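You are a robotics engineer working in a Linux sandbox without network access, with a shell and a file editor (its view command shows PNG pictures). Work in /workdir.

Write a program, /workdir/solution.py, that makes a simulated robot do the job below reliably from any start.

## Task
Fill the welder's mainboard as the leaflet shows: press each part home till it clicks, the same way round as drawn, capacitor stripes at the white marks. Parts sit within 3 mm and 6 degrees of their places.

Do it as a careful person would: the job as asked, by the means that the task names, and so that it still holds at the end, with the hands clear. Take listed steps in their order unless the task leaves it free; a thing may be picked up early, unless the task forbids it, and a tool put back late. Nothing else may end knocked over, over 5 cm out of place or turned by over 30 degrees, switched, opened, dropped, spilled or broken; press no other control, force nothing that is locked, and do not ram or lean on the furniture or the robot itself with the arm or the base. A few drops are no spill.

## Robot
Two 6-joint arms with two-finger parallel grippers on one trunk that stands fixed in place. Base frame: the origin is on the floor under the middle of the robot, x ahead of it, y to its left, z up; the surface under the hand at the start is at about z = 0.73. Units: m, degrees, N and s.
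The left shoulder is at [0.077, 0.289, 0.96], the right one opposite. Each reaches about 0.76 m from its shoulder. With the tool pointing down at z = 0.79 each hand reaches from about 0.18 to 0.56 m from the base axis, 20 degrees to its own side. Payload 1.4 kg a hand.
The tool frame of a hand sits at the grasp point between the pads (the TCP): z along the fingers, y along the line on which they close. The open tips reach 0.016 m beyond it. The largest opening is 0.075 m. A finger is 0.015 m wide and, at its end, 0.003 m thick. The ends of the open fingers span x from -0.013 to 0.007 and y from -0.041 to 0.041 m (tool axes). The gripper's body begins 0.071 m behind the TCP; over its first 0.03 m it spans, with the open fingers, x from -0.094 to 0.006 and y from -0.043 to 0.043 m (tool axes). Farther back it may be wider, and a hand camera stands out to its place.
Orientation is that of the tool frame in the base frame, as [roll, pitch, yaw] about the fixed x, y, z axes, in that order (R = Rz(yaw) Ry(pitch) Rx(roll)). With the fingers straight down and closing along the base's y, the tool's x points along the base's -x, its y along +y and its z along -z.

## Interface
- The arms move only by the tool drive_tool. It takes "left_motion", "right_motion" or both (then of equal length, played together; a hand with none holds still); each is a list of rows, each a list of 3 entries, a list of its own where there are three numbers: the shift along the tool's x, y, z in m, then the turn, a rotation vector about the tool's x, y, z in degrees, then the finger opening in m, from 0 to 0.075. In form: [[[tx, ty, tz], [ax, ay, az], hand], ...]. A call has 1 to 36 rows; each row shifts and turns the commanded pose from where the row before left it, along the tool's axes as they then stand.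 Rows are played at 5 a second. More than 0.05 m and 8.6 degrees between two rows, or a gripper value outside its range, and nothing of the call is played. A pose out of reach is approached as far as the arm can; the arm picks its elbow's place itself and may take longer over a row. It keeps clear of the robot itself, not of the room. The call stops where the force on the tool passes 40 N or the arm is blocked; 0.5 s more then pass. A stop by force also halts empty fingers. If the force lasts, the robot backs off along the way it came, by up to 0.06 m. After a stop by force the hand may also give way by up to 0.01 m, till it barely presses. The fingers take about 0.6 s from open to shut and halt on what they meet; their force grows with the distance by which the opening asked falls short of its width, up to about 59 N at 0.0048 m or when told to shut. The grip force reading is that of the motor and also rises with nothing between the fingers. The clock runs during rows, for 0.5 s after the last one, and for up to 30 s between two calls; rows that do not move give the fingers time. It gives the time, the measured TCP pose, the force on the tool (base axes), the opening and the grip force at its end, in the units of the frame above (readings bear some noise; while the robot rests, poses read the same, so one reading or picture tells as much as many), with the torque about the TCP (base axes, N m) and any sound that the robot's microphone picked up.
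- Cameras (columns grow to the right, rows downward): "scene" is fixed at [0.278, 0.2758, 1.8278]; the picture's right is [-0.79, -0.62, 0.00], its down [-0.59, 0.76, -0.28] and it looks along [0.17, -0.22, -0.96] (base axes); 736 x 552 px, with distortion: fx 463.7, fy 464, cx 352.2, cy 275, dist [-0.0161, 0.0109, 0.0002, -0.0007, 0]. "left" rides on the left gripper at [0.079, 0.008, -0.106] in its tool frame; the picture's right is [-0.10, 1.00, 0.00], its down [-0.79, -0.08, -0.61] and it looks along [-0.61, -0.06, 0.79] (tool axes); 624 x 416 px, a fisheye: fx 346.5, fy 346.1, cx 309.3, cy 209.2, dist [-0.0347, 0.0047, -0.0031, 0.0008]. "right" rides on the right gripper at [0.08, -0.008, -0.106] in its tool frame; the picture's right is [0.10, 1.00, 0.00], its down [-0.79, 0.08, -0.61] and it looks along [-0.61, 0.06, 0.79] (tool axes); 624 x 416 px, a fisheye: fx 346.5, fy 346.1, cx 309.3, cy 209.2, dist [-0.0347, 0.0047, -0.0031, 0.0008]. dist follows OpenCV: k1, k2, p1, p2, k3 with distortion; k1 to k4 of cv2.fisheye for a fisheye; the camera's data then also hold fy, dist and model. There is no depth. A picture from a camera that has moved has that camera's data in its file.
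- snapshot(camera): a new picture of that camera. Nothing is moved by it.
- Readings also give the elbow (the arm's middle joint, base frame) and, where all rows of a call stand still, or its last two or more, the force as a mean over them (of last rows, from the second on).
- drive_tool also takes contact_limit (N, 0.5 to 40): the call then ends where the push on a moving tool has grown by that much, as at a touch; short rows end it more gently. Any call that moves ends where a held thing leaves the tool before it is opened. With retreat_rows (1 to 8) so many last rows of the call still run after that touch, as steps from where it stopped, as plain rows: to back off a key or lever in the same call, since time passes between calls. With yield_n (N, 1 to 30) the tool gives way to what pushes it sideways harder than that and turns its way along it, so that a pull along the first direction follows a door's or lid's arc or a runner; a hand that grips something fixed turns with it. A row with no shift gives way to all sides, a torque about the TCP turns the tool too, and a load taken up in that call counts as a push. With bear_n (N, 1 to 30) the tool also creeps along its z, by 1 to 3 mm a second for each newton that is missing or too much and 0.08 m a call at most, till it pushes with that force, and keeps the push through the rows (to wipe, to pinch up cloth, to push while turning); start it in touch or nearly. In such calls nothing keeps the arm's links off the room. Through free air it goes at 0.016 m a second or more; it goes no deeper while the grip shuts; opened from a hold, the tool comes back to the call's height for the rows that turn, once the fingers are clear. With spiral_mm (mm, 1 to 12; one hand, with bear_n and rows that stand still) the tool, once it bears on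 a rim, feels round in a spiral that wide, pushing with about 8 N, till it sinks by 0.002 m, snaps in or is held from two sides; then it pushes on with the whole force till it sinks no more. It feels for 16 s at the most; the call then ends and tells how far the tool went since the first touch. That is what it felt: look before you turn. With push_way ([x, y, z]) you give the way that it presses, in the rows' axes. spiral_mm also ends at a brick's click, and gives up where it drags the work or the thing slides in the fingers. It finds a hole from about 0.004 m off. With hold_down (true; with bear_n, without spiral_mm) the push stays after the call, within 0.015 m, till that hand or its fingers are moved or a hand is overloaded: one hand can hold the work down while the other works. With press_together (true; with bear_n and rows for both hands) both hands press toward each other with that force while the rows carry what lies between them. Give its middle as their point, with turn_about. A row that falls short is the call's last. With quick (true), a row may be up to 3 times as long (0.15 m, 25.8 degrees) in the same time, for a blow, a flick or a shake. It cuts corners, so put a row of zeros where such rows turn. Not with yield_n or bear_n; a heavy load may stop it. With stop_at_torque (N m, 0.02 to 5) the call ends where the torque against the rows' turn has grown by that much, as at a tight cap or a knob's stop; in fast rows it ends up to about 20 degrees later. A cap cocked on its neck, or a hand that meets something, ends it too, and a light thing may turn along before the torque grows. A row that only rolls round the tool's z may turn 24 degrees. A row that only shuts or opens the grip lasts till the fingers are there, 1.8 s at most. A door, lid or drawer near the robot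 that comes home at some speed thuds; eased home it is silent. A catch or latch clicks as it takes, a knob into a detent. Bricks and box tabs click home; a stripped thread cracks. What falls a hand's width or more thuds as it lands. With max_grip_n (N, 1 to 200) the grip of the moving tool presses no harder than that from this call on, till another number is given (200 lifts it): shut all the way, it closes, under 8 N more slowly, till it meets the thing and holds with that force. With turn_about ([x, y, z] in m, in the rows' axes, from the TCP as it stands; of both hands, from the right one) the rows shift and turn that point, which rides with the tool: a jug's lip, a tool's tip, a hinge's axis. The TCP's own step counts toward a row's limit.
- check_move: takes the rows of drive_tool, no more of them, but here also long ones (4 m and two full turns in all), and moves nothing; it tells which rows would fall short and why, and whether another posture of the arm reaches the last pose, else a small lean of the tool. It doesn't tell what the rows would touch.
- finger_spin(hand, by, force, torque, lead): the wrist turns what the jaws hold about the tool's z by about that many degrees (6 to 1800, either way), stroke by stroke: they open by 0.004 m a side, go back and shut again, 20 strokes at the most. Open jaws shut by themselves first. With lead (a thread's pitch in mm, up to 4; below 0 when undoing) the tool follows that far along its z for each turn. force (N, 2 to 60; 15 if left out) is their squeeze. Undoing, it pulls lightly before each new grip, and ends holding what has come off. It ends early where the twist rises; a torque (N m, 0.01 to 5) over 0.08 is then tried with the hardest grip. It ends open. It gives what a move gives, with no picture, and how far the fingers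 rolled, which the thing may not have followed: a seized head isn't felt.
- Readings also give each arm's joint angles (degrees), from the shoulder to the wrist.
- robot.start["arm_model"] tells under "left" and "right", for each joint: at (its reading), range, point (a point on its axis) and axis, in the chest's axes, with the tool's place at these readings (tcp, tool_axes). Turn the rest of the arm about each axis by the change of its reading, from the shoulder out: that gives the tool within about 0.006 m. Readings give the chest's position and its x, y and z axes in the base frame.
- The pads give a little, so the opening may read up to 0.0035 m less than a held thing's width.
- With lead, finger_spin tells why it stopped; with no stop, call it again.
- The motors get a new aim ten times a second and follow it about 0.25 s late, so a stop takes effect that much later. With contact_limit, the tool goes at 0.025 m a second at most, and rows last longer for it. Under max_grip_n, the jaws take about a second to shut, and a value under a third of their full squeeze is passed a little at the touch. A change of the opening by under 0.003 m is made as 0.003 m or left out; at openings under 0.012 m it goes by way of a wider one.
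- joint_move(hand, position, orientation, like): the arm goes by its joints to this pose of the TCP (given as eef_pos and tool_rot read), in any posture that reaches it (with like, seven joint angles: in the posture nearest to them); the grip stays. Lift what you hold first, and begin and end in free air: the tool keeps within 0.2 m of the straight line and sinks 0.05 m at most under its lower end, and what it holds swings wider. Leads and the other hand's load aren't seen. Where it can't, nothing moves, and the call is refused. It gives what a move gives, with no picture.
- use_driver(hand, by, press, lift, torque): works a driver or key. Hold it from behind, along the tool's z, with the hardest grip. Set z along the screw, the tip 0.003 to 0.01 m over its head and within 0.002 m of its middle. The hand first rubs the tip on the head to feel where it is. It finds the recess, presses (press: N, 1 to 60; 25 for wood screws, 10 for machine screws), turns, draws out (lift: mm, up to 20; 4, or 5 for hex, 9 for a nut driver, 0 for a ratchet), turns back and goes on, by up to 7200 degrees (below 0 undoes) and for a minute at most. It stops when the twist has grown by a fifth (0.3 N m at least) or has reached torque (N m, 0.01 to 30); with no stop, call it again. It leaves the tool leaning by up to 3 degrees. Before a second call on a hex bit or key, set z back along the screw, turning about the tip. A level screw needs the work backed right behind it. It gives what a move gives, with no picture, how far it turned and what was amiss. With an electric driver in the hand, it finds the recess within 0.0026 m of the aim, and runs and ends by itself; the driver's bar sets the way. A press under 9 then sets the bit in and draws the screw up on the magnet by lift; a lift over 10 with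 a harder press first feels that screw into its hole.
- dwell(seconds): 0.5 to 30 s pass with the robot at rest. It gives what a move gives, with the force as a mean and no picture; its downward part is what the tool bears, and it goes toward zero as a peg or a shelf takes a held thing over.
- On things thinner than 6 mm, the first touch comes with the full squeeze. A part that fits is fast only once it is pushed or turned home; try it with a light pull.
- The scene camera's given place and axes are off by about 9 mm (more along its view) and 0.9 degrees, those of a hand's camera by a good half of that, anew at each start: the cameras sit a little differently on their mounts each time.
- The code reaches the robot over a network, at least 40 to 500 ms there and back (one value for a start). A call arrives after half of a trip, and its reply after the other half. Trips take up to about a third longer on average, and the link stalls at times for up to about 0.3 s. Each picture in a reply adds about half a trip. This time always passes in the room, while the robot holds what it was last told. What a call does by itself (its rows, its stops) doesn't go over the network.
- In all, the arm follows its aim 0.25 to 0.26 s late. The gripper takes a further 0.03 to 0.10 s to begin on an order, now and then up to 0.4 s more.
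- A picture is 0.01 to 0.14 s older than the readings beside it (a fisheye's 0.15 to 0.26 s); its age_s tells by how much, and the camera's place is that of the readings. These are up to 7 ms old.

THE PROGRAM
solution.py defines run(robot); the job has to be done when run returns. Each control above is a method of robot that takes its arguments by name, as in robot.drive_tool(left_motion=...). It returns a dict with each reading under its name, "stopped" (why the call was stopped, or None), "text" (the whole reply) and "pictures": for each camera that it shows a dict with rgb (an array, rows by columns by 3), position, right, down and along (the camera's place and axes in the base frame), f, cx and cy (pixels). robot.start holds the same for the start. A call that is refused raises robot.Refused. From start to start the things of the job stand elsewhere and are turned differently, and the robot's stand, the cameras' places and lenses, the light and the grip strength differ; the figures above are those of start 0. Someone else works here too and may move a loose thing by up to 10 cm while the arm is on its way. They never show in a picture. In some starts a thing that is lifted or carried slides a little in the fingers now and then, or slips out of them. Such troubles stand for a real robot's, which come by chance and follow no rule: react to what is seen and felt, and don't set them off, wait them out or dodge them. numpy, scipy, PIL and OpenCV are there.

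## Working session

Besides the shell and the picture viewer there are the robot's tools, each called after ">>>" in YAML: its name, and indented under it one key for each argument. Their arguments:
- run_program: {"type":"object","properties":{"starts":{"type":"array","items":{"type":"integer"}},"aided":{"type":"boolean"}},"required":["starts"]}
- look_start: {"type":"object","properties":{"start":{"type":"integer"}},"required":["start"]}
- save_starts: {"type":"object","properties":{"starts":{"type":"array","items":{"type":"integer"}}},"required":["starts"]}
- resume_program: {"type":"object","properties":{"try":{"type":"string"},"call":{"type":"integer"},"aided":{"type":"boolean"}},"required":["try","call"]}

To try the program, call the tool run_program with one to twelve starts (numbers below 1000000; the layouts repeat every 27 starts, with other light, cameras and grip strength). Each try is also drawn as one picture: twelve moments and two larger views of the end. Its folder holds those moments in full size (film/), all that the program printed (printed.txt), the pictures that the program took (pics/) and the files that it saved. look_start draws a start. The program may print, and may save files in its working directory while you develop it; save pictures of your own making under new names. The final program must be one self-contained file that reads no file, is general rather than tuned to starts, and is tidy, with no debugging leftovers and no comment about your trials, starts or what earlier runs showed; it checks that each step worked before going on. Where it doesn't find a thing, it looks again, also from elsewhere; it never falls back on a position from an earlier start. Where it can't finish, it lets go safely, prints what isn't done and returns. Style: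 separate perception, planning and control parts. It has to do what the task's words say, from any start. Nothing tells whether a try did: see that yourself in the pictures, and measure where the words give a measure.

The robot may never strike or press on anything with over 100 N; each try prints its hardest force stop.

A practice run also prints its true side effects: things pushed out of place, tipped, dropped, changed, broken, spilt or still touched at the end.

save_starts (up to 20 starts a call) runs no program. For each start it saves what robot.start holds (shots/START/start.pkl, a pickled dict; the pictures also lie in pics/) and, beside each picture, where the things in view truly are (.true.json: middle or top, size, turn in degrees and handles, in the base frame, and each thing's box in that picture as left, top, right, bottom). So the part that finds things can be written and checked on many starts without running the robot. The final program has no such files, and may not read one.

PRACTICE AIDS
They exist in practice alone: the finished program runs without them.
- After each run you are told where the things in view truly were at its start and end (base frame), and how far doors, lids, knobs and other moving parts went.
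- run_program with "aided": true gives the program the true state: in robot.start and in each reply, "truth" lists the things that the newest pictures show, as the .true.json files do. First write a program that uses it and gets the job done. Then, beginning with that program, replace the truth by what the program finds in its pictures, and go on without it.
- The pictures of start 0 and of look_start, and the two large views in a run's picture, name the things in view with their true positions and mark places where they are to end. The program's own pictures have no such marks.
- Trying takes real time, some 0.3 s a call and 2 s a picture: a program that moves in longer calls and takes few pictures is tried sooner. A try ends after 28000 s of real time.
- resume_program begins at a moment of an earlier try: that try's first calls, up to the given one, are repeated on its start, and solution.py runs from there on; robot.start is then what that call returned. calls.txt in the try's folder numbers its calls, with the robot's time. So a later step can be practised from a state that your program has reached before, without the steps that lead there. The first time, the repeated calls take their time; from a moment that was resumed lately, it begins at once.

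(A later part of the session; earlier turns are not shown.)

View /tmp/a.png

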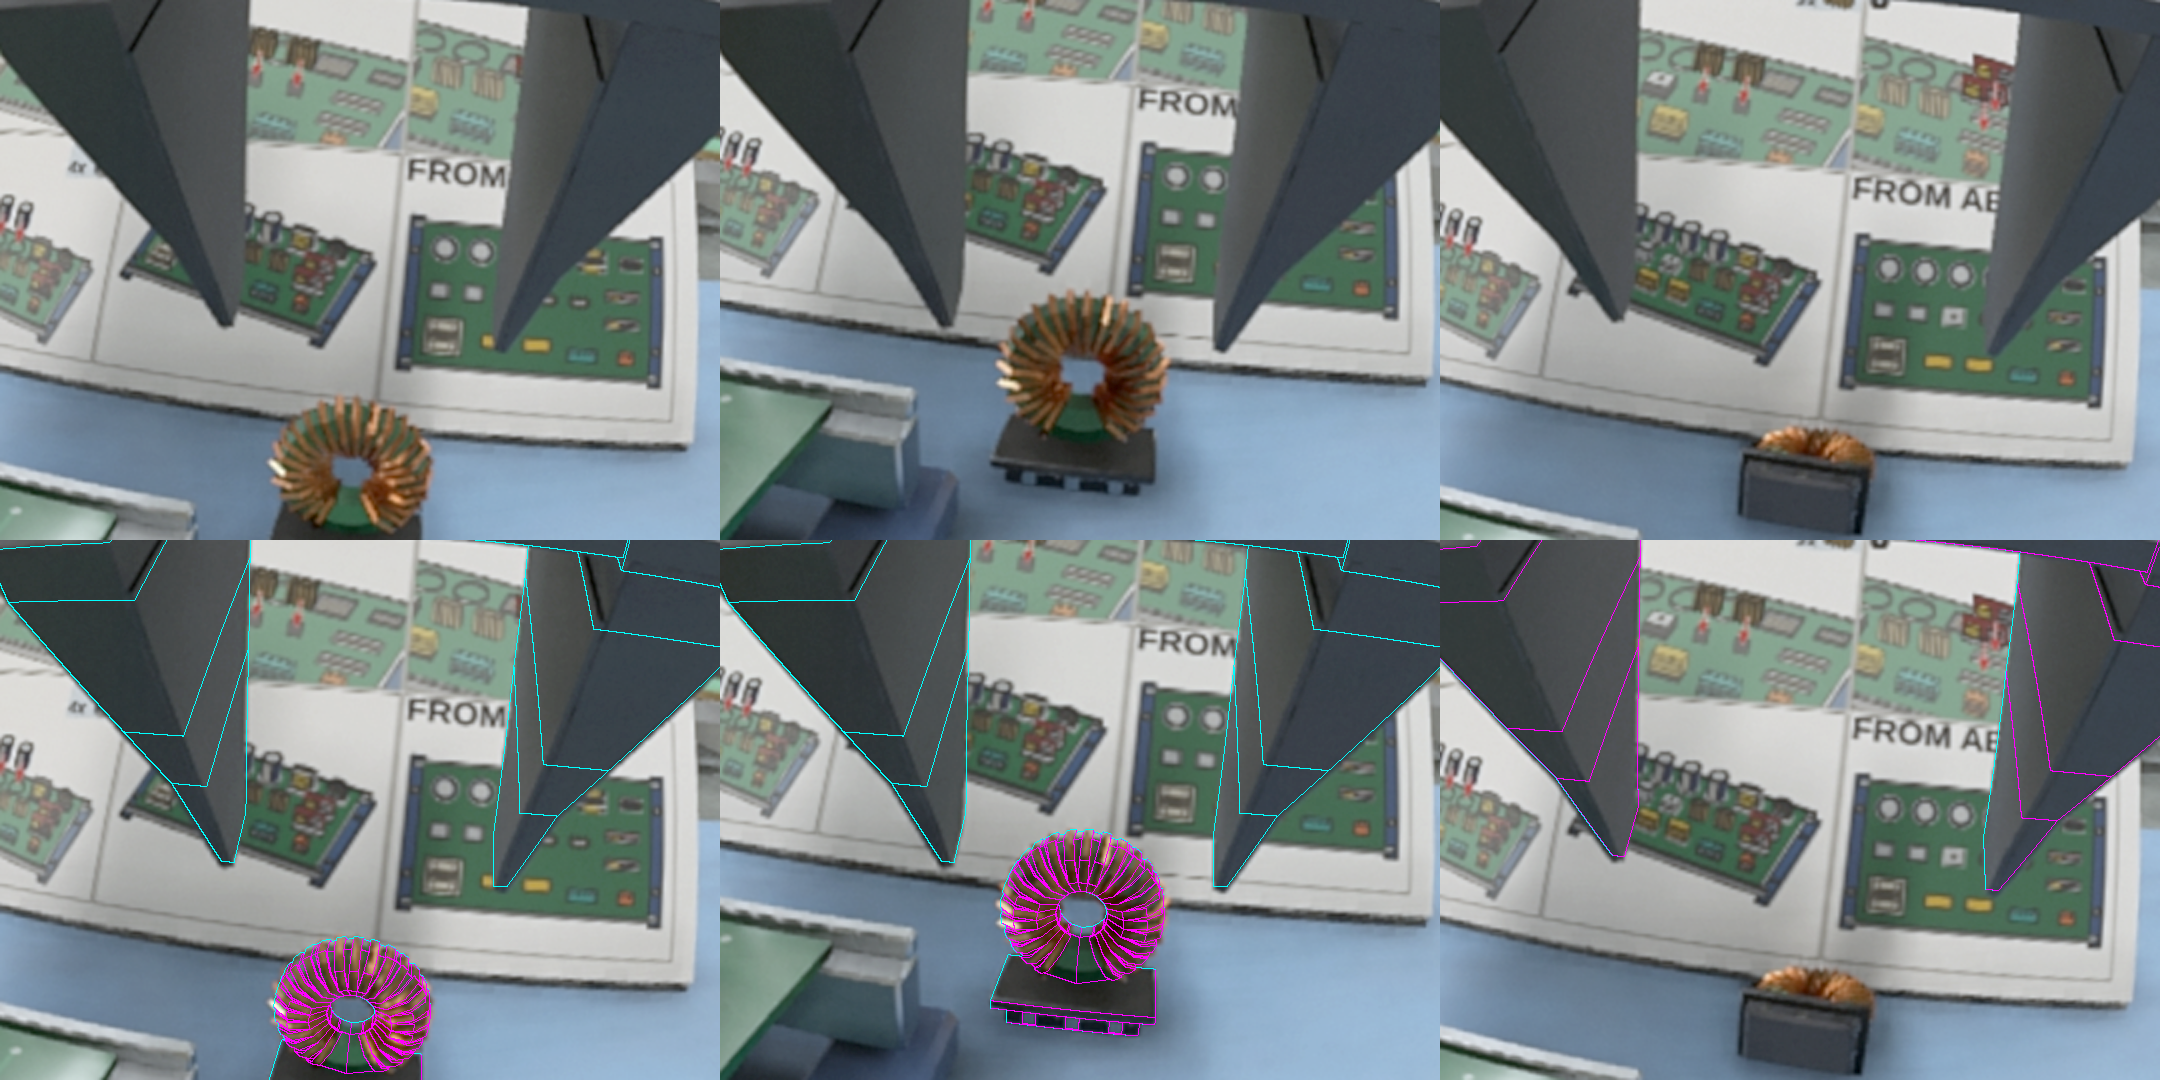

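```bash
cd /workdir/dev; cat src/e_planning.py; cat mk.sh final.sh; ls; ls ..
```

```text
# ---------------------------------------------------------------- Planning

SIDES = {"left": 1, "right": -1}
WIDEST = 0.075
CARRY_HEIGHT = 68 * MM
# The hand's camera, in the tool frame, has to stay ahead of the robot's body.
HAND_CAMERA = np.array([0.08, 0, -0.106])
BODY_FRONT = 0.21
# Successive tries at a socket: by how many mm the part comes down short, along and across.
ENTRIES = ((3.5, 5.0), (4.5, 7.5), (2.5, 2.5))
# The fuse clips leave room for only these shares of that.
CRAMPED = {FUSE: (0.6, 0.55), COVER: (1, 0.6)}
ALL_ROUND = sorted(range(-150, 181, 30), key=abs)
# The arm is unsteady when its elbow is straighter than this.
ELBOW_SAFE = 33 * DEG


def bounds(frame, points):
    """The box round some points: its pose, half its size, and its edges' radius."""
    return frame @ pose((points.min(axis=0) + points.max(axis=0)) / 2), np.ptp(points, axis=0) / 2, 0.0


def part_box(kind, frame):
    return frame @ pose(kind.middle), kind.size / 2, kind.size[0] / 2 if kind.round else 0.0


class Obstacles:
    """Boxes round everything that stands on the table."""

    def __init__(self, scene, without=()):
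        board = scene.board
        hulls = CRADLE.hulls + ([] if BARE_BOARD in without else BARE_BOARD.hulls)
        self.boxes = [bounds(board @ scene.stand, STAND.outline)]
        self.boxes += [bounds(board, triangles.reshape(-1, 3)) for triangles in hulls]
        self.boxes += [bounds(board @ place.frame, place.shape.outline) for place in LEAFLET if place not in without]
        self.boxes += [part_box(place.kind, board @ place.seat) for place in scene.filled if place not in without]
        self.boxes += [part_box(item.kind, item.frame) for item in scene.loose if item not in without]

    def clearance(self, points):
        least, middle = 0.05, points.mean(axis=0)
        radius = np.linalg.norm(points - middle, axis=1).max()
        for frame, half, rounding in self.boxes:
            if np.linalg.norm(frame[:3, 3] - middle) < radius + np.linalg.norm(half) + least:
                beyond = np.abs(apply(inverse(frame), points)) - half + [rounding, rounding, 0]
                across = np.linalg.norm(np.maximum(beyond[:, :2], 0), axis=1) + np.minimum(beyond[:, :2].max(axis=1), 0)
                least = min(least, np.maximum(across - rounding, beyond[:, 2]).min())
        return least


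class Grasp:
    """A way to hold a part: the tool's pose in the part's frame, and the width between the pads."""

    def __init__(self, kind, heading, tilt, tips=None):
        self.kind, self.tips = kind, kind.tips if tips is None else tips
        self.flat = self.tips < 3 * MM
        tool = tool_pose((0, 0, 0), heading, tilt)
        closing = tool[:3, 1]
        self.pinch = (kind.pinch + closing * (closing @ (kind.middle - kind.pinch))
                      + UP * max(self.tips + 5 * MM - kind.pinch[2], 0))
        height = self.tips + 16 * MM * np.cos(tilt) + 6.5 * MM * abs(np.sin(tilt))
        self.tool = shifted(tool, self.pinch + tool[:3, 2] * (self.pinch[2] - height) / np.cos(tilt))
        self.width = kind.size[0] if kind.round else np.abs(closing) @ kind.size


class Roll:
    """The same hold once the part is rolled into another stance, but for a lean that it drops by itself."""

    def __init__(self, grasp, kind, lean):
        self.kind, self.width = kind, grasp.width
        tool = kind.attitude @ inverse(grasp.kind.attitude) @ grasp.tool
        self.tool = turned(tool, apply(inverse(grasp.tool), grasp.pinch), tool[:3, 1] * lean * np.sign(tilt_of(tool)))
        self.possible = abs(tool[2, 1]) < 0.15 and -47 * DEG < tilt_of(self.tool) < 52 * DEG


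def plain_holds(kind):
    """Grasps to move a part by, each as (grasp, hold at the end, cost)."""
    headings = range(0, 360, 30 if kind.round else 90)
    heights = {kind.tips, max(kind.size[2] - 11 * MM, kind.tips)}
    for heading, tilt, tips in itertools.product(headings, (-30, -20, -10, 0, 10, 20, 30, 40, 45, 50), heights):
        grasp = Grasp(kind, heading * DEG, tilt * DEG, tips)
        if grasp.width < WIDEST - 10 * MM:
            yield grasp, grasp, (tilt / 30) ** 2 + 2 * (tips > kind.tips) + (heading != 90)


def rolling_holds(kind):
    """Grasps to roll a toppled part a quarter turn toward upright."""
    targets = [stance for stance in kind.base.stances if stance.rolls == kind.rolls - 1]
    for heading, tilt, target in itertools.product(range(0, 360, 45 if kind.round else 90), (-40, -35, 40, 45), targets):
        grasp = Grasp(kind, heading * DEG, tilt * DEG)
        for lean in (0, 5, 10):
            roll = Roll(grasp, target, lean * DEG)
            if roll.possible:
                yield grasp, roll, (lean / 6) ** 2


class Entry:
    """A leaning pose over the seat, with one corner dipped in, short of the corner that it is swept into."""

    def __init__(self, kind, side, attempt=0):
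        mating = kind.plug > 0
        self.side = side
        self.sweep = np.r_[mating * [side, 1], 0]
        self.short = self.sweep * np.r_[np.multiply(ENTRIES[attempt], CRAMPED.get(kind, 1)), 0] * MM
        low = -self.sweep if kind.hollow else self.sweep
        lean = mating * np.array(kind.lean) * DEG
        self.corner = low * np.r_[kind.plug, 0] / 2
        rotation = turn([-low[1] * lean[1], low[0] * lean[0], 0])
        touch = self.corner - self.short + UP * (kind.rim - kind.home - mating.any() * MM)
        self.frame = pose(touch - rotation @ self.corner, rotation)


class Stop:
    """One end of a transfer: what it costs, and the gap to leave at each pad."""

    def __init__(self, cost=np.inf, gap=0.0):
        self.cost, self.gap = cost, gap


class Pick:
    """A hand's grasp on a part as it lies, and the hold in which it will set the part down."""

    def __init__(self, hand, item, grasp, stop, release=None):
        self.hand, self.item, self.grasp, self.release = hand, item, grasp, release or grasp
        self.cost, self.gap = stop.cost, stop.gap


class Plan:
    """How one hand takes one part to its place, or to a spot on the table."""

    def __init__(self, pick, drop, place=None, side=0, spot=None):
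        self.pick, self.drop, self.place, self.side, self.spot = pick, drop, place, side, spot
        self.cost = pick.cost + drop.cost


def cheapest(options):
    return min((option for option in options if option and option.cost < np.inf),
               key=lambda option: option.cost, default=None)


class Planner:
    """Chooses grasps that suit both where a part lies and where it goes."""

    def __init__(self, calibration, scene):
        self.calibration, self.scene = calibration, scene
        self.failed = []
        camera = Shape([block(75, 0, 50, 56, -128, -92, GREY)])
        self.skins = {}
        for hand in SIDES:
            gripper = Gripper(hand)
            self.skins[hand] = ({side: shape.skin(5 * MM) for side, shape in gripper.fingers.items()},
                                np.vstack([gripper.palm.skin(10 * MM), camera.skin(8 * MM)]))

    def hand_points(self, hand, tool, opening):
        fingers, body = self.skins[hand]
        return apply(tool, np.vstack([skin + [0, side * opening / 2, 0] for side, skin in fingers.items()] + [body]))

    def posture(self, hand, tool):
        """The joints for a tool pose, with the elbow up and the wrist unwound, and how far they miss it."""
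        offset = tool[:2, 3] - self.calibration.chains[hand].points[0, :2]
        bearing = -np.arctan2(offset[1], offset[0])
        return self.calibration.reach(hand, tool, np.r_[bearing, np.radians([40, 75, 40, 90]), bearing])

    def strain(self, hand, tool):
        """How awkward a tool pose is for the arm; infinite if it is out of reach."""
        if SIDES[hand] * tool[1, 3] < -0.15:
            return np.inf
        chain, (links, miss) = self.calibration.chains[hand], self.posture(hand, tool)
        ahead = apply(chain.forward(links), HAND_CAMERA)[0] - BODY_FRONT
        if miss > 0.5 * MM or ahead < 0 or links[ELBOW] < ELBOW_SAFE:
            return np.inf
        margin = np.minimum(links - chain.limits[0], chain.limits[1] - links) / DEG
        near_ends = np.maximum([8, 8, 32, 8, 8, 8] - margin, 0) / [3, 3, 7, 3, 3, 3]
        stretched = max(6 - (links[ELBOW] - ELBOW_SAFE) / DEG, 0)
        return (near_ends ** 2).sum() + stretched ** 2 + max(2.5 - ahead / (10 * MM), 0) ** 2

    def doubt(self, hand, grasp):
        """What has failed on this part makes the same grasp, and the same hand, dearer."""
        return sum(1.5 + 1.5 * np.allclose(pick.grasp.tool, grasp.tool) for pick in self.failed if pick.hand == hand)

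    def lookout(self, pick):
        """A pose over a part from which the hand's camera sees it well."""
        tool = pick.item.frame @ pick.grasp.tool
        outward = (tool[:3, 3] - self.calibration.chains[pick.hand].points[0]) * [1, 1, 0]
        outward /= np.linalg.norm(outward)
        above = at_height(tool, pick.item.frame[2, 3] + 85 * MM)[:3, 3]
        mild = np.clip(tilt_of(tool), -10 * DEG, 25 * DEG)
        options = [(tool_pose(above - back * MM * outward, heading_of(tool), tilt), back / 10 + 10 * abs(tilt - mild))
                   for back in (0, 20, 40, 60) for tilt in (mild, tilt_of(tool))]
        return min(options, key=lambda option: self.strain(pick.hand, option[0]) + option[1])[0]

    def stop(self, hand, grasp, frame, obstacles, widest, wanted, passing=()):
        """Rate a grasp on a part in this pose, and in those that it passes while held."""
        tool = frame @ grasp.tool
        others = [other @ grasp.tool for other in passing]
        cost = 0.0
        lifted = shifted(tool, UP * (self.scene.board[2, 3] + CARRY_HEIGHT - frame[2, 3]))
        for stage, weight in [(tool, 0.5), (lifted, 0.1)] + [(other, 0.5) for other in others]:
            cost += weight * self.strain(hand, stage)
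            if cost == np.inf:
                return Stop()
        points = self.hand_points(hand, tool, grasp.width)
        if (points[:, 2] - 0.07 * np.linalg.norm(points - tool[:3, 3], axis=1)).min() < frame[2, 3] - 2 * MM:
            return Stop()
        gap = min(max(obstacles.clearance(points) / 2, 2 * MM), widest, (WIDEST - grasp.width) / 2)
        room = min([gap, obstacles.clearance(self.hand_points(hand, tool, grasp.width + 2 * gap))]
                   + [obstacles.clearance(self.hand_points(hand, other, grasp.width)) for other in others])
        if room < 0.15 * wanted:
            return Stop()
        return Stop(cost + (5 * max(1 - room / wanted, 0)) ** 2 + 12 * (room < 0.4 * wanted), gap)

    def table_stop(self, hand, grasp, frame, obstacles):
        return self.stop(hand, grasp, frame, obstacles, 9 * MM, 6 * MM)

    def insertions(self, place):
        """Every hand, grasp and side by which a part can go into this place, with its rating."""
        kind, goal = place.kind, self.scene.board @ place.seat
        shared = [other for other in LEAFLET if set(other.label.split()) & set(place.label.split())]
        obstacles = Obstacles(self.scene, [BARE_BOARD] + shared + self.scene.on_table() + self.scene.items(kind))
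        twists = (0, -15, 15, -30, 30, -45, 45) if kind.round else (0,)
        options = []
        for hand, twist, tilt in itertools.product(SIDES, twists, range(-5, 50, 5)):
            if SIDES[hand] * goal[1, 3] > -0.1:
                grasp = Grasp(kind, (90 + twist) * DEG, tilt * DEG)
                drops = {side: self.stop(hand, grasp, goal, obstacles, 4 * MM, 4 * MM, [goal @ Entry(kind, side).frame])
                         for side in ((-1, 1) if kind.plug[0] else (0,))}
                side = min(drops, key=lambda side: drops[side].cost)
                drops[side].cost += ((tilt - (8 if kind is FUSE else 20)) / 14) ** 2 + (twist / 40) ** 2
                drops[side].cost += self.doubt(hand, grasp)
                if drops[side].cost < np.inf:
                    options.append((hand, grasp, side, drops[side]))
        return options

    def plan(self, place):
        """The best plan to bring a part to this place, or nearer to that; None if there is none."""
        items, insertions = self.scene.items(place.kind), self.insertions(place)
        fallen = [item for item in items if item not in self.scene.on_table()]
        standing = [item for item in items if not item.kind.rolls]
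        for group in (fallen, standing, items):
            direct = cheapest(self.direct(item, place, insertions) for item in group if item in standing)
            if direct and direct.cost < min(drop.cost for *_, drop in insertions) + 9:
                return direct
            detour = cheapest(self.righting(item, place) if item.kind.rolls else self.detour(item, place, insertions)
                              for item in group)
            if direct or detour:
                return detour if detour and (direct is None or detour.pick.cost < direct.pick.cost - 5) else direct
        return None

    def direct(self, item, place, insertions):
        obstacles = Obstacles(self.scene, [item])
        return cheapest(Plan(Pick(hand, item, grasp, self.table_stop(hand, grasp, item.frame, obstacles)), drop, place, side)
                        for hand, grasp, side, drop in insertions)

    def picks(self, item, holds, frame=None):
        """The best few of these holds on a part, as it lies or as it would lie in another pose."""
        obstacles, picks = Obstacles(self.scene, [item]), []
        for (grasp, release, cost), hand in itertools.product(holds, SIDES):
            stop = self.table_stop(hand, grasp, item.frame if frame is None else frame, obstacles)
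            stop.cost += cost + self.doubt(hand, grasp)
            if stop.cost < np.inf:
                picks.append(Pick(hand, item, grasp, stop, release))
        return sorted(picks, key=lambda pick: pick.cost)[:8]

    def spots(self, item, place, swings):
        """Free spots on the table, the roomiest and nearest first, each turned by these degrees from the place."""
        obstacles, goal = Obstacles(self.scene, [item]), self.scene.board @ place.seat
        around = np.c_[circle(0.5 * np.linalg.norm(item.kind.size[:2]), 12), np.zeros(12)]
        around = np.vstack([around, around + UP * BOARD_HEIGHT])
        grid = [np.array([x, y, self.scene.table()]) for x in np.arange(0.36, 0.6, 0.04) for y in row(23, 0.04)]
        room = [min(obstacles.clearance(around + point), 35 * MM) for point in grid]
        score = [np.linalg.norm(point - goal[:3, 3]) + 0.5 * np.linalg.norm(point - item.frame[:3, 3]) - 20 * gap
                 for point, gap in zip(grid, room)]
        return [upright(grid[index], yaw_of(goal) + swing * DEG)
                for index in np.argsort(score)[:60] if room[index] > 5 * MM for swing in swings]

    def handy_spots(self, item, place, insertions):
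        """Those from which an upright part can go straight to its place."""
        obstacles = Obstacles(self.scene, [item])
        least = min((drop.cost for *_, drop in insertions), default=0)
        for spot in self.spots(item, place, (0, 25, -25, 50, -50)):
            if any(self.table_stop(hand, grasp, spot, obstacles).cost + drop.cost < least + 5
                   for hand, grasp, _, drop in insertions if drop.cost < least + 4):
                yield spot

    def moving(self, picks, spots):
        """The best plan that takes a part by one of these picks to one of these spots."""
        if not picks:
            return None
        obstacles, best = Obstacles(self.scene, [picks[0].item]), None
        for count, spot in enumerate(spots):
            best = cheapest([best] + [Plan(pick, self.table_stop(pick.hand, pick.release, spot, obstacles), spot=spot)
                                      for pick in picks])
            if best and best.cost < picks[0].cost + 2 + count / 20:
                break
        return best

    def detour(self, item, place, insertions):
        """A plan that takes a part by any grasp, and stands it on a better spot."""
        picks = self.picks(item, plain_holds(item.kind))
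        return (self.moving(picks, self.handy_spots(item, place, insertions))
                or self.moving(picks, self.spots(item, place, ALL_ROUND)))

    def righting(self, item, place):
        """A plan that rolls a toppled part toward upright, or first lays it where that can be done."""
        holds, spots = list(rolling_holds(item.kind)), self.spots(item, place, ALL_ROUND)
        plan = self.moving(self.picks(item, holds), spots)
        if plan and plan.cost < 14:
            return plan
        handy = (spot for spot in spots if any(pick.cost < 4 + 3 * len(self.failed) for pick in self.picks(item, holds, spot)))
        return self.moving(self.picks(item, plain_holds(item.kind)), handy) or plan

    def clearing(self, place):
        """A plan that moves a neighbour away from a part that is hemmed in."""
        pairs = itertools.product(self.scene.items(place.kind), self.scene.loose)
        gaps = {other: np.linalg.norm(other.centre() - item.centre()) for item, other in pairs if other is not item}
        plans = (self.moving(self.picks(other, plain_holds(other.kind)), self.spots(other, place, ALL_ROUND))
                 for other in sorted(gaps, key=gaps.get) if gaps[other] < 0.1)
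        return next(filter(None, plans), None)

    def put_back(self, plan):
        """A plan to stand the part that is in the hand on the table again."""
        pick = plan.pick
        return (self.moving([pick], self.handy_spots(pick.item, plan.place, self.insertions(plan.place)))
                or Plan(pick, pick, spot=pick.item.frame))
#!/bin/bash
# usage: mk.sh [extra files]  -> dev build of solution.py
cd /workdir/dev; cat src/*.py "$@" log.py > ../solution.py; python3 -m py_compile ../solution.py
#!/bin/bash
cd /workdir/dev; cat src/*.py | grep -v '#dev$' > ../solution.py; python3 -m py_compile ../solution.py
att.py
ba.pkl
ba.py
base_explore.py
bl.py
bl2.py
blk.py
boardP.pkl
boardviews.py
cam.py
cm.py
cv.py
data.py
dv.py
dv_f.py
dv_m.py
dv_top.py
ed.py
errfit.py
exp1.py
exp2.py
exp3.py
exp4.py
exp5.py
exp6.py
exp7.py
fake.py
ff2.py
ff3.py
ff3.txt
fh.py
final.sh
fingerFR.pkl
fingerP.pkl
fingerP2.pkl
fitboard.py
fitboard.txt
fitfinger.py
fitparts.py
fr.py
fz.py
fz2.py
fz3.py
fz4.py
fz5.py
fz6.py
fz7.py
handm.py
he006.pkl
ids.py
jt.py
keys.py
kin.py
lay0.pkl
lay1.pkl
lay2.pkl
lay3.pkl
lay4.pkl
lay5.pkl
leaf.py
lf.py
lib.py
log.py
logs.py
m1.py
m2.py
m3.py
m4.py
m5.py
m6.py
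m7.py
m8.py
mk.sh
models.py
ob.py
ob2.py
ortho.png
ortho.py
ov.py
ov2.py
pairs.pkl
partP.pkl
partV.pkl
partm.py
partviews.py
partzoom.py
pfit.py
pl1.py
pl2.py
pl3.py
pl4.py
pl5.py
pl6.py
pl7.py
pm.py
pp
pv.pkl
pv.py
rs.py
rs2.py
sfm.py
sl.py
sol_015.py
sol_017.py
sp.py
src
src_013
src_015
src_017
src_018
src_020
src_024
stat_.py
sv.pkl
sv1.py
sv10.py
sv2.py
sv3.py
sv4.py
sv5.py
sv6.py
sv9.py
sw.py
t1.py
t10.py
t2.py
t3.py
t4.py
t5.py
t6.py
t7.py
t8.py
t9.py
tp.py
tr.py
tr2.py
tt.py
tt2.py
__pycache__
dev
pics
runs
shots
solution.py
start0
```

```bash
cd /workdir/dev; cat src/b1_shapes.py
```

```text
MAT, PCB, NAVY = (125, 160, 195), (45, 135, 70), (55, 75, 120)
BLACK, DARK, GREY, CHIP = (48, 48, 47), (42, 44, 46), (64, 65, 66), (45, 50, 56)
WHITE, METAL, SILVER, NICKEL = (230, 236, 240), (195, 195, 195), (195, 201, 204), (150, 158, 162)
GOLD, BRASS, FIN_SHADE, COPPER = (170, 135, 60), (168, 147, 85), (82, 76, 42), (170, 85, 35)
TEAL, ORANGE, YELLOW, RED = (68, 175, 168), (230, 138, 72), (203, 175, 48), (172, 62, 52)
BLUE, GREEN = (60, 82, 133), (75, 125, 82)
AMBER, HAZE, PAPER = (205, 198, 155), (185, 179, 141), (205, 205, 200)


def foot(length, width, pins, pitch, high=5.0):
    """The plug under a part; its bright pins mirror the mat."""
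    return ([block(0, 0, length, width, 0, high, DARK)]
            + [block(x, 0, 3, width + 0.3, 0.4, 0.7 * high, MAT) for x in row(pins, pitch)])


def fuse():
    """The lower sides of its caps mirror the mat."""
    solids = [rod(-10.2, 10.2, 5, 9.3, WHITE)]
    for s in (-1, 1):
        cap = rod(s * 10.2, s * 18.3, 5, 9.4, MAT)[0]
        solids += [(cap[cap[:, 2] > 6.5], NICKEL, 0), (cap[cap[:, 2] < 7], MAT, 0)]
    return solids


def cover():
    return walls(0, 0, 50.4, 48.6, 2.8, 0, 22, AMBER) + [block(0, 0, 50.4, 48.6, 20, 22, HAZE)]


def bridge():
    return foot(28, 21.5, 3, 9.1) + [
        block(0, 0, 34, 27.9, 5, 19.2, DARK, 2.2), block(0, 0, 28.4, 22.5, 18, 19.4, SILVER),
        post(0, 0, [(18.4, 8.4), (20.3, 6.4)], NICKEL, 10)]


def relay():
    return foot(24, 17.8, 3, 7.6) + [block(0, 0, 30, 24.3, 4.9, 32.8, WHITE, 1)]


def terminal(poles, colour):
    length = 10 * poles + 3
    solids = foot(length - 5, 13, poles, 11.5 if poles == 2 else 8.1, 3.9)
    solids.append(block(0, 0, length, 18.8, 3.9, 23.2, colour, 1.5))
    for x in row(poles, 10):
        solids += [post(x, 3, [(22, 7), (23.4, 5.5)], SILVER, 10), block(x, -9.4, 6.7, 0.4, 8.2, 15.8, CHIP)]
    return solids


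def snubber():
    return foot(34, 13, 4, 7.25, 4.7) + [block(0, 0, 40, 18.2, 4.7, 33.6, YELLOW, 1.7)]


def heat_sink():
    solids = walls(0, 0, 17, 5.8, 2.9, 0, 36, BRASS)
    for side in (-1, 1):
        solids += [block(x, side * 8.02, 1.55, 4.45, 0, 36, BRASS) for x in row(4, 7)]
        solids += [block(side * 13.75, y, 4.7, 1.55, 0, 36, BRASS) for y in row(3, 5)]
    return solids


def gate_card():
    return foot(48, 11, 6, 6.15, 5.5) + [
        block(0, 0, 51.3, 12.7, 5.5, 9.8, DARK), block(0, 3, 54, 1.6, 9.8, 43.3, RED),
        block(-12.5, -0.4, 18, 6.8, 11.9, 28.7, YELLOW, 1),
        block(13, 1.05, 18, 3.9, 12.5, 21.1, CHIP), block(13, 1.05, 18, 3.9, 24.2, 32.8, CHIP)]


def choke():
    def section(angle, thick, wide, offset=0.0):
        across = circle(1, 16)[1::2]
        radius = 11.7 + thick * across[:, 0]
        return np.c_[radius * np.sin(angle) + offset * np.cos(angle), wide * across[:, 1],
                     27.05 - radius * np.cos(angle) + offset * np.sin(angle)]

    core = [(np.vstack([section((k + end) * np.pi / 6, 6.55, 6.4) for end in (0, 1)]), GREEN, 1) for k in range(12)]
    turns = [(np.vstack([section(angle, 6.6, 7.05, side) for side in (-1, 1)]), COPPER, 1)
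             for angle in np.linspace(0.53, 2 * np.pi - 0.53, 25)]
    return foot(30, 16, 3, 9.8, 5.4) + [block(0, 0, 36.4, 21.6, 5.4, 7.4, DARK)] + core + turns


def transformer():
    return foot(38, 30, 4, 8.1, 4.7) + [
        block(0, 0, 44, 34.5, 4.7, 7.9, DARK), block(0, 0, 43.6, 15.2, 7.9, 41.9, GREY),
        block(0, 0, 27.4, 34.8, 11.8, 38.1, YELLOW, 3.9)]


def capacitor():
    profile = ((17.75, 0.8), (17.75, 49.7), (17.2, 50.15), (14, 50.15), (14, 0.8))
    stripe = [(r * np.sin(a), -r * np.cos(a), z) for a in row(4, 0.265) for r, z in profile]
    return [post(0, 0, [(0, 34.5), (0.3, 35), (49.7, 35), (50, 34.4)], BLUE, 28),
            post(0, 0, [(49, 28), (50.1, 28)], SILVER, 24), (stripe, WHITE, 2)]


def socket(length, width, pins, pitch, colour=BLACK):
    """Socket for a foot of this size."""
    thick = 2.2 if colour == BLACK else 2.65
    length, width = length + 5.85 - 2 * thick, width + 5.95 - 2 * thick
    return (walls(0, 0, length, width, thick, 0, 5.1, colour) + [block(0, 0, length, width, 0, 0.3, (85, 85, 88))]
            + [block(x, 0, 2.95, 0.63 * width, 0, 0.5, GOLD) for x in row(pins, pitch)])


def ring():
    marks = [block(0, -25.1, 12.1, 7.8, 0, 0.1, WHITE), block(0, -20.3, 11.4, 1.7, 1.8, 8.1, WHITE)]
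    return collar(0, 0, 36.2, 2.55, 6.8, BLACK) + marks


def transistor():
    return [block(0, 0, 15.7, 4.8, 0, 20.7, BLACK)]


def fuse_plate():
    return [block(0, 0, 49.8, 47.7, 0, 3, BLACK)]


def fuse_clips():
    return [solid for x in (-14, 14) for solid in (
        block(x, 0, 6.9, 11.1, 3, 5.9, COPPER), *(block(x, y, 6.9, 2.15, 3, 11.7, COPPER) for y in (-6.6, 6.6)))]


def cradle():
    """The rails and end stands that hold the board."""
    solids = []
    for s in (-1, 1):
        solids += [block(0, s * 103.3, 369.5, 4.4, -6, 1.7, METAL), block(0, s * 97.7, 369.5, 6.8, -6, -2.5, METAL),
                   block(s * 180, 0, 29.6, 227, -32, -25.5, NAVY), block(s * 164.2, 0, 12, 204.4, -25.5, -6, NAVY)]
    return solids


def finger(side, barred):
    """One finger with its pad at y = 0; one of the two carries a cross bar."""
    def level(z, near, far, inner, outer, edge):
        return [(near, side * inner, z), (near, side * outer, z), (far, side * edge, z), (far, side * (edge + 3), z)]

    levels = [level(16, 6.5, -6.2, 0, 2.7, 0), level(-11.3, 7.2, -28.6, 0.3, 6.8, 0.5),
              level(-25, 7.5, -41.3, 1.5, 12, 1.55), level(-53, 8.2, -67.4, 2.5, 22.7, 3.2),
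              [(x, side * y, -62.1) for x in (8, -90) for y in (3.9, 23.1)]]
    solids = [(lower + upper, GREY, 2) for lower, upper in zip(levels, levels[1:])]
    if barred:
        solids += [block(-41, side * 13.5, 98, 19.2, -69.8, -62.1, GREY),
                   block(0.55, side * -15.35, 13.4, 38.5, -75, -63.4, GREY)]
    return solids


class Gripper:
    """The shapes of one hand, in its tool frame."""

    def __init__(self, hand):
        barred = 1 if hand == "left" else -1
        self.fingers = {side: Shape(finger(side, side == barred)) for side in (-1, 1)}
        self.palm = Shape([block(-38.5, 0, 89, 74.8, -95, -75.9, GREY)])

    def pieces(self, opening):
        fingers = [(shape, pose((0, side * opening / 2, 0))) for side, shape in self.fingers.items()]
        return fingers + [(self.palm, np.eye(4))]


class Kind:
    """A kind of part: x runs along it, z up from its foot, and its front faces -y.

    size: its outer measures. plug: those of the section that mates with the board.
    lean: degrees by which it is tipped along and across to enter.
    pinch: y and z of the point to hold it by. tips: how far above its foot the fingers end.
    rim, home: its foot's height over the board as it enters, and when seated.
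    hollow: it goes over its socket, not into it. sided: its front differs from its back.
    """

    def __init__(self, shape, size, plug, lean, pinch, tips, rim=5, home=0, hollow=False, sided=False):
        self.base, self.attitude, self.rolls = self, HERE, 0
        self.pieces, self.outline = [(shape, HERE)], shape.outline
        self.size, self.plug, self.pinch = np.array(size) * MM, np.array(plug) * MM, np.r_[0, pinch] * MM
        self.tips, self.rim, self.home = tips * MM, rim * MM, home * MM
        self.lean, self.hollow, self.sided = lean, hollow, sided
        self.middle, self.round = UP * self.size[2] / 2, size[0] == size[1]
        sides = [turn([90 * DEG, 0, 0]) @ turn(UP * spin * DEG) for spin in range(0, 360, 45 if self.round else 90)]
        toppled = [Toppled(self, roll) for roll in sides + [turn([np.pi, 0, 0])] if size[2] > 15]
        self.stances = [self] + [stance for stance in toppled if stance.steady]


class Toppled:
    """A kind of part as it rests on its side or its top; attitude is its own frame in a level one."""

    def __init__(self, base, roll):
        faces = ConvexHull((base.outline - base.middle) @ roll.T).equations
        face = faces[np.argmax(faces[:, 2] / faces[:, 3])]
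        rotation = turn(np.cross(face[:3], -UP)) @ roll
        points = base.outline @ rotation.T
        self.size = np.ptp(points, axis=0)
        self.base, self.rolls, self.steady = base, 1 - round(roll[2, 2]), -face[2] > np.cos(10 * DEG)
        self.attitude = pose(-points.min(axis=0) - self.size * [0.5, 0.5, 0], rotation)
        self.pieces, self.outline = [(base.pieces[0][0], self.attitude)], apply(self.attitude, base.outline)
        self.middle, self.pinch = UP * self.size[2] / 2, apply(self.attitude, base.pinch)
        self.tips = self.pinch[2] - 10 * MM if self.pinch[2] > 15 * MM else MM
        self.round = base.round and self.rolls == 2


FUSE = Kind(Shape(fuse()), (38, 10, 10), (37, 1), (8.5, 0), (0, 5), 1, rim=10.7, home=5.9, hollow=True)
COVER = Kind(Shape(cover()), (56, 54, 24), (51, 49), (3.5, 3.5), (0, 14), 5, rim=3, hollow=True)
BRIDGE = Kind(Shape(bridge(), 0.975), (34, 28, 19), (28, 22), (4.5, 7), (0, 14), 9.5)
RELAY = Kind(Shape(relay()), (30, 24, 34), (24, 18), (5, 8), (0, 21), 12)
TERMINAL_4 = Kind(Shape(terminal(4, TEAL)), (43, 19, 23), (38, 13), (3.5, 9), (0, 15), 10.5, rim=4.5, sided=True)
TERMINAL_2 = Kind(Shape(terminal(2, ORANGE)), (23, 19, 23), (18, 13), (6, 9), (0, 15), 10.5, rim=4.5, sided=True)
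SNUBBER = Kind(Shape(snubber()), (40, 19, 34), (34, 13), (3.5, 10), (0, 20), 11)
HEAT_SINK = Kind(Shape(heat_sink()), (32, 20, 36), (17, 6), (6, 13), (0, 20), 9, rim=21, hollow=True)
CARD = Kind(Shape(gate_card()), (54, 13, 44), (48, 11), (3, 10), (2.7, 23), 12, sided=True)
CHOKE = Kind(Shape(choke(), 0.97), (37, 22, 46), (30, 16), (5.2, 9), (0, 27), 15)
TRANSFORMER = Kind(Shape(transformer()), (44, 36, 43), (38, 30), (4.2, 5.5), (0, 25), 13)
CAPACITOR = Kind(Shape(capacitor(), 0.985), (35, 35, 50), (0, 35), (0, 6), (0, 32), 20, rim=7, sided=True)
for _n, _k in list(globals().items()):  #dev
    if isinstance(_k, Kind):  #dev
        _k.name, _k.shape = _n.lower(), _k.pieces[0][0]  #dev
        for _i, _t in enumerate(_k.stances[1:]):  #dev
            _t.name = f"{_k.name}/{_i}"  #dev


class Place:
    """Where a part belongs: mm to the right of the board's middle, and away from the robot."""

    def __init__(self, label, kind, right, away, solids):
        self.label, self.kind, self.shape = label, kind, Shape(solids)
        self.frame = pose((right * MM, away * MM, 0))
        self.seat = shifted(self.frame, UP * kind.home)


LEAFLET = [
    Place("F1", FUSE, -130, -46.5, fuse_clips()),
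    Place("F2", FUSE, -130, -73.5, fuse_clips()),
    Place("F1 F2", COVER, -130, -60, fuse_plate()),
    Place("D1", BRIDGE, -40, 4, socket(28, 22, 3, 8.9)),
    Place("K2", RELAY, -92, 4, socket(24, 18, 3, 7.65)),
    Place("K1", RELAY, -140, 4, socket(24, 18, 3, 7.65)),
    Place("X1", TERMINAL_4, 68, -72, socket(38, 13, 4, 8.1, TEAL)),
    Place("X2", TERMINAL_2, 134, -72, socket(18, 13, 2, 11.4, ORANGE)),
    Place("C5", SNUBBER, -56, -62, socket(34, 13, 4, 7.25)),
    Place("C6", SNUBBER, 2, -62, socket(34, 13, 4, 7.25)),
    Place("Q1", HEAT_SINK, 12, 4, transistor()),
    Place("Q2", HEAT_SINK, 60, 4, transistor()),
    Place("G1", CARD, 126, 17, socket(48.4, 11.2, 6, 6.15, WHITE)),
    Place("G2", CARD, 126, -23, socket(48.4, 11.2, 6, 6.15, WHITE)),
    Place("L1", CHOKE, 138, 66, socket(29.6, 15.8, 3, 9.6)),
    Place("T1", TRANSFORMER, 78, 66, socket(37.6, 29.7, 4, 8.1)),
    Place("C4", CAPACITOR, 18, 66, ring()),
    Place("C3", CAPACITOR, -34, 66, ring()),
    Place("C2", CAPACITOR, -86, 66, ring()),
    Place("C1", CAPACITOR, -138, 66, ring()),
]
BARE_BOARD = Shape([block(0, 0, 339.9, 200.2, -1.6, 0, PCB)])
CRADLE = Shape(cradle())
STAND = Shape([block(0, 20, 440, 40, 0, 300, PAPER)])
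BOARD_HEIGHT = 30.5 * MM
KINDS = list(dict.fromkeys(place.kind for place in LEAFLET))
```

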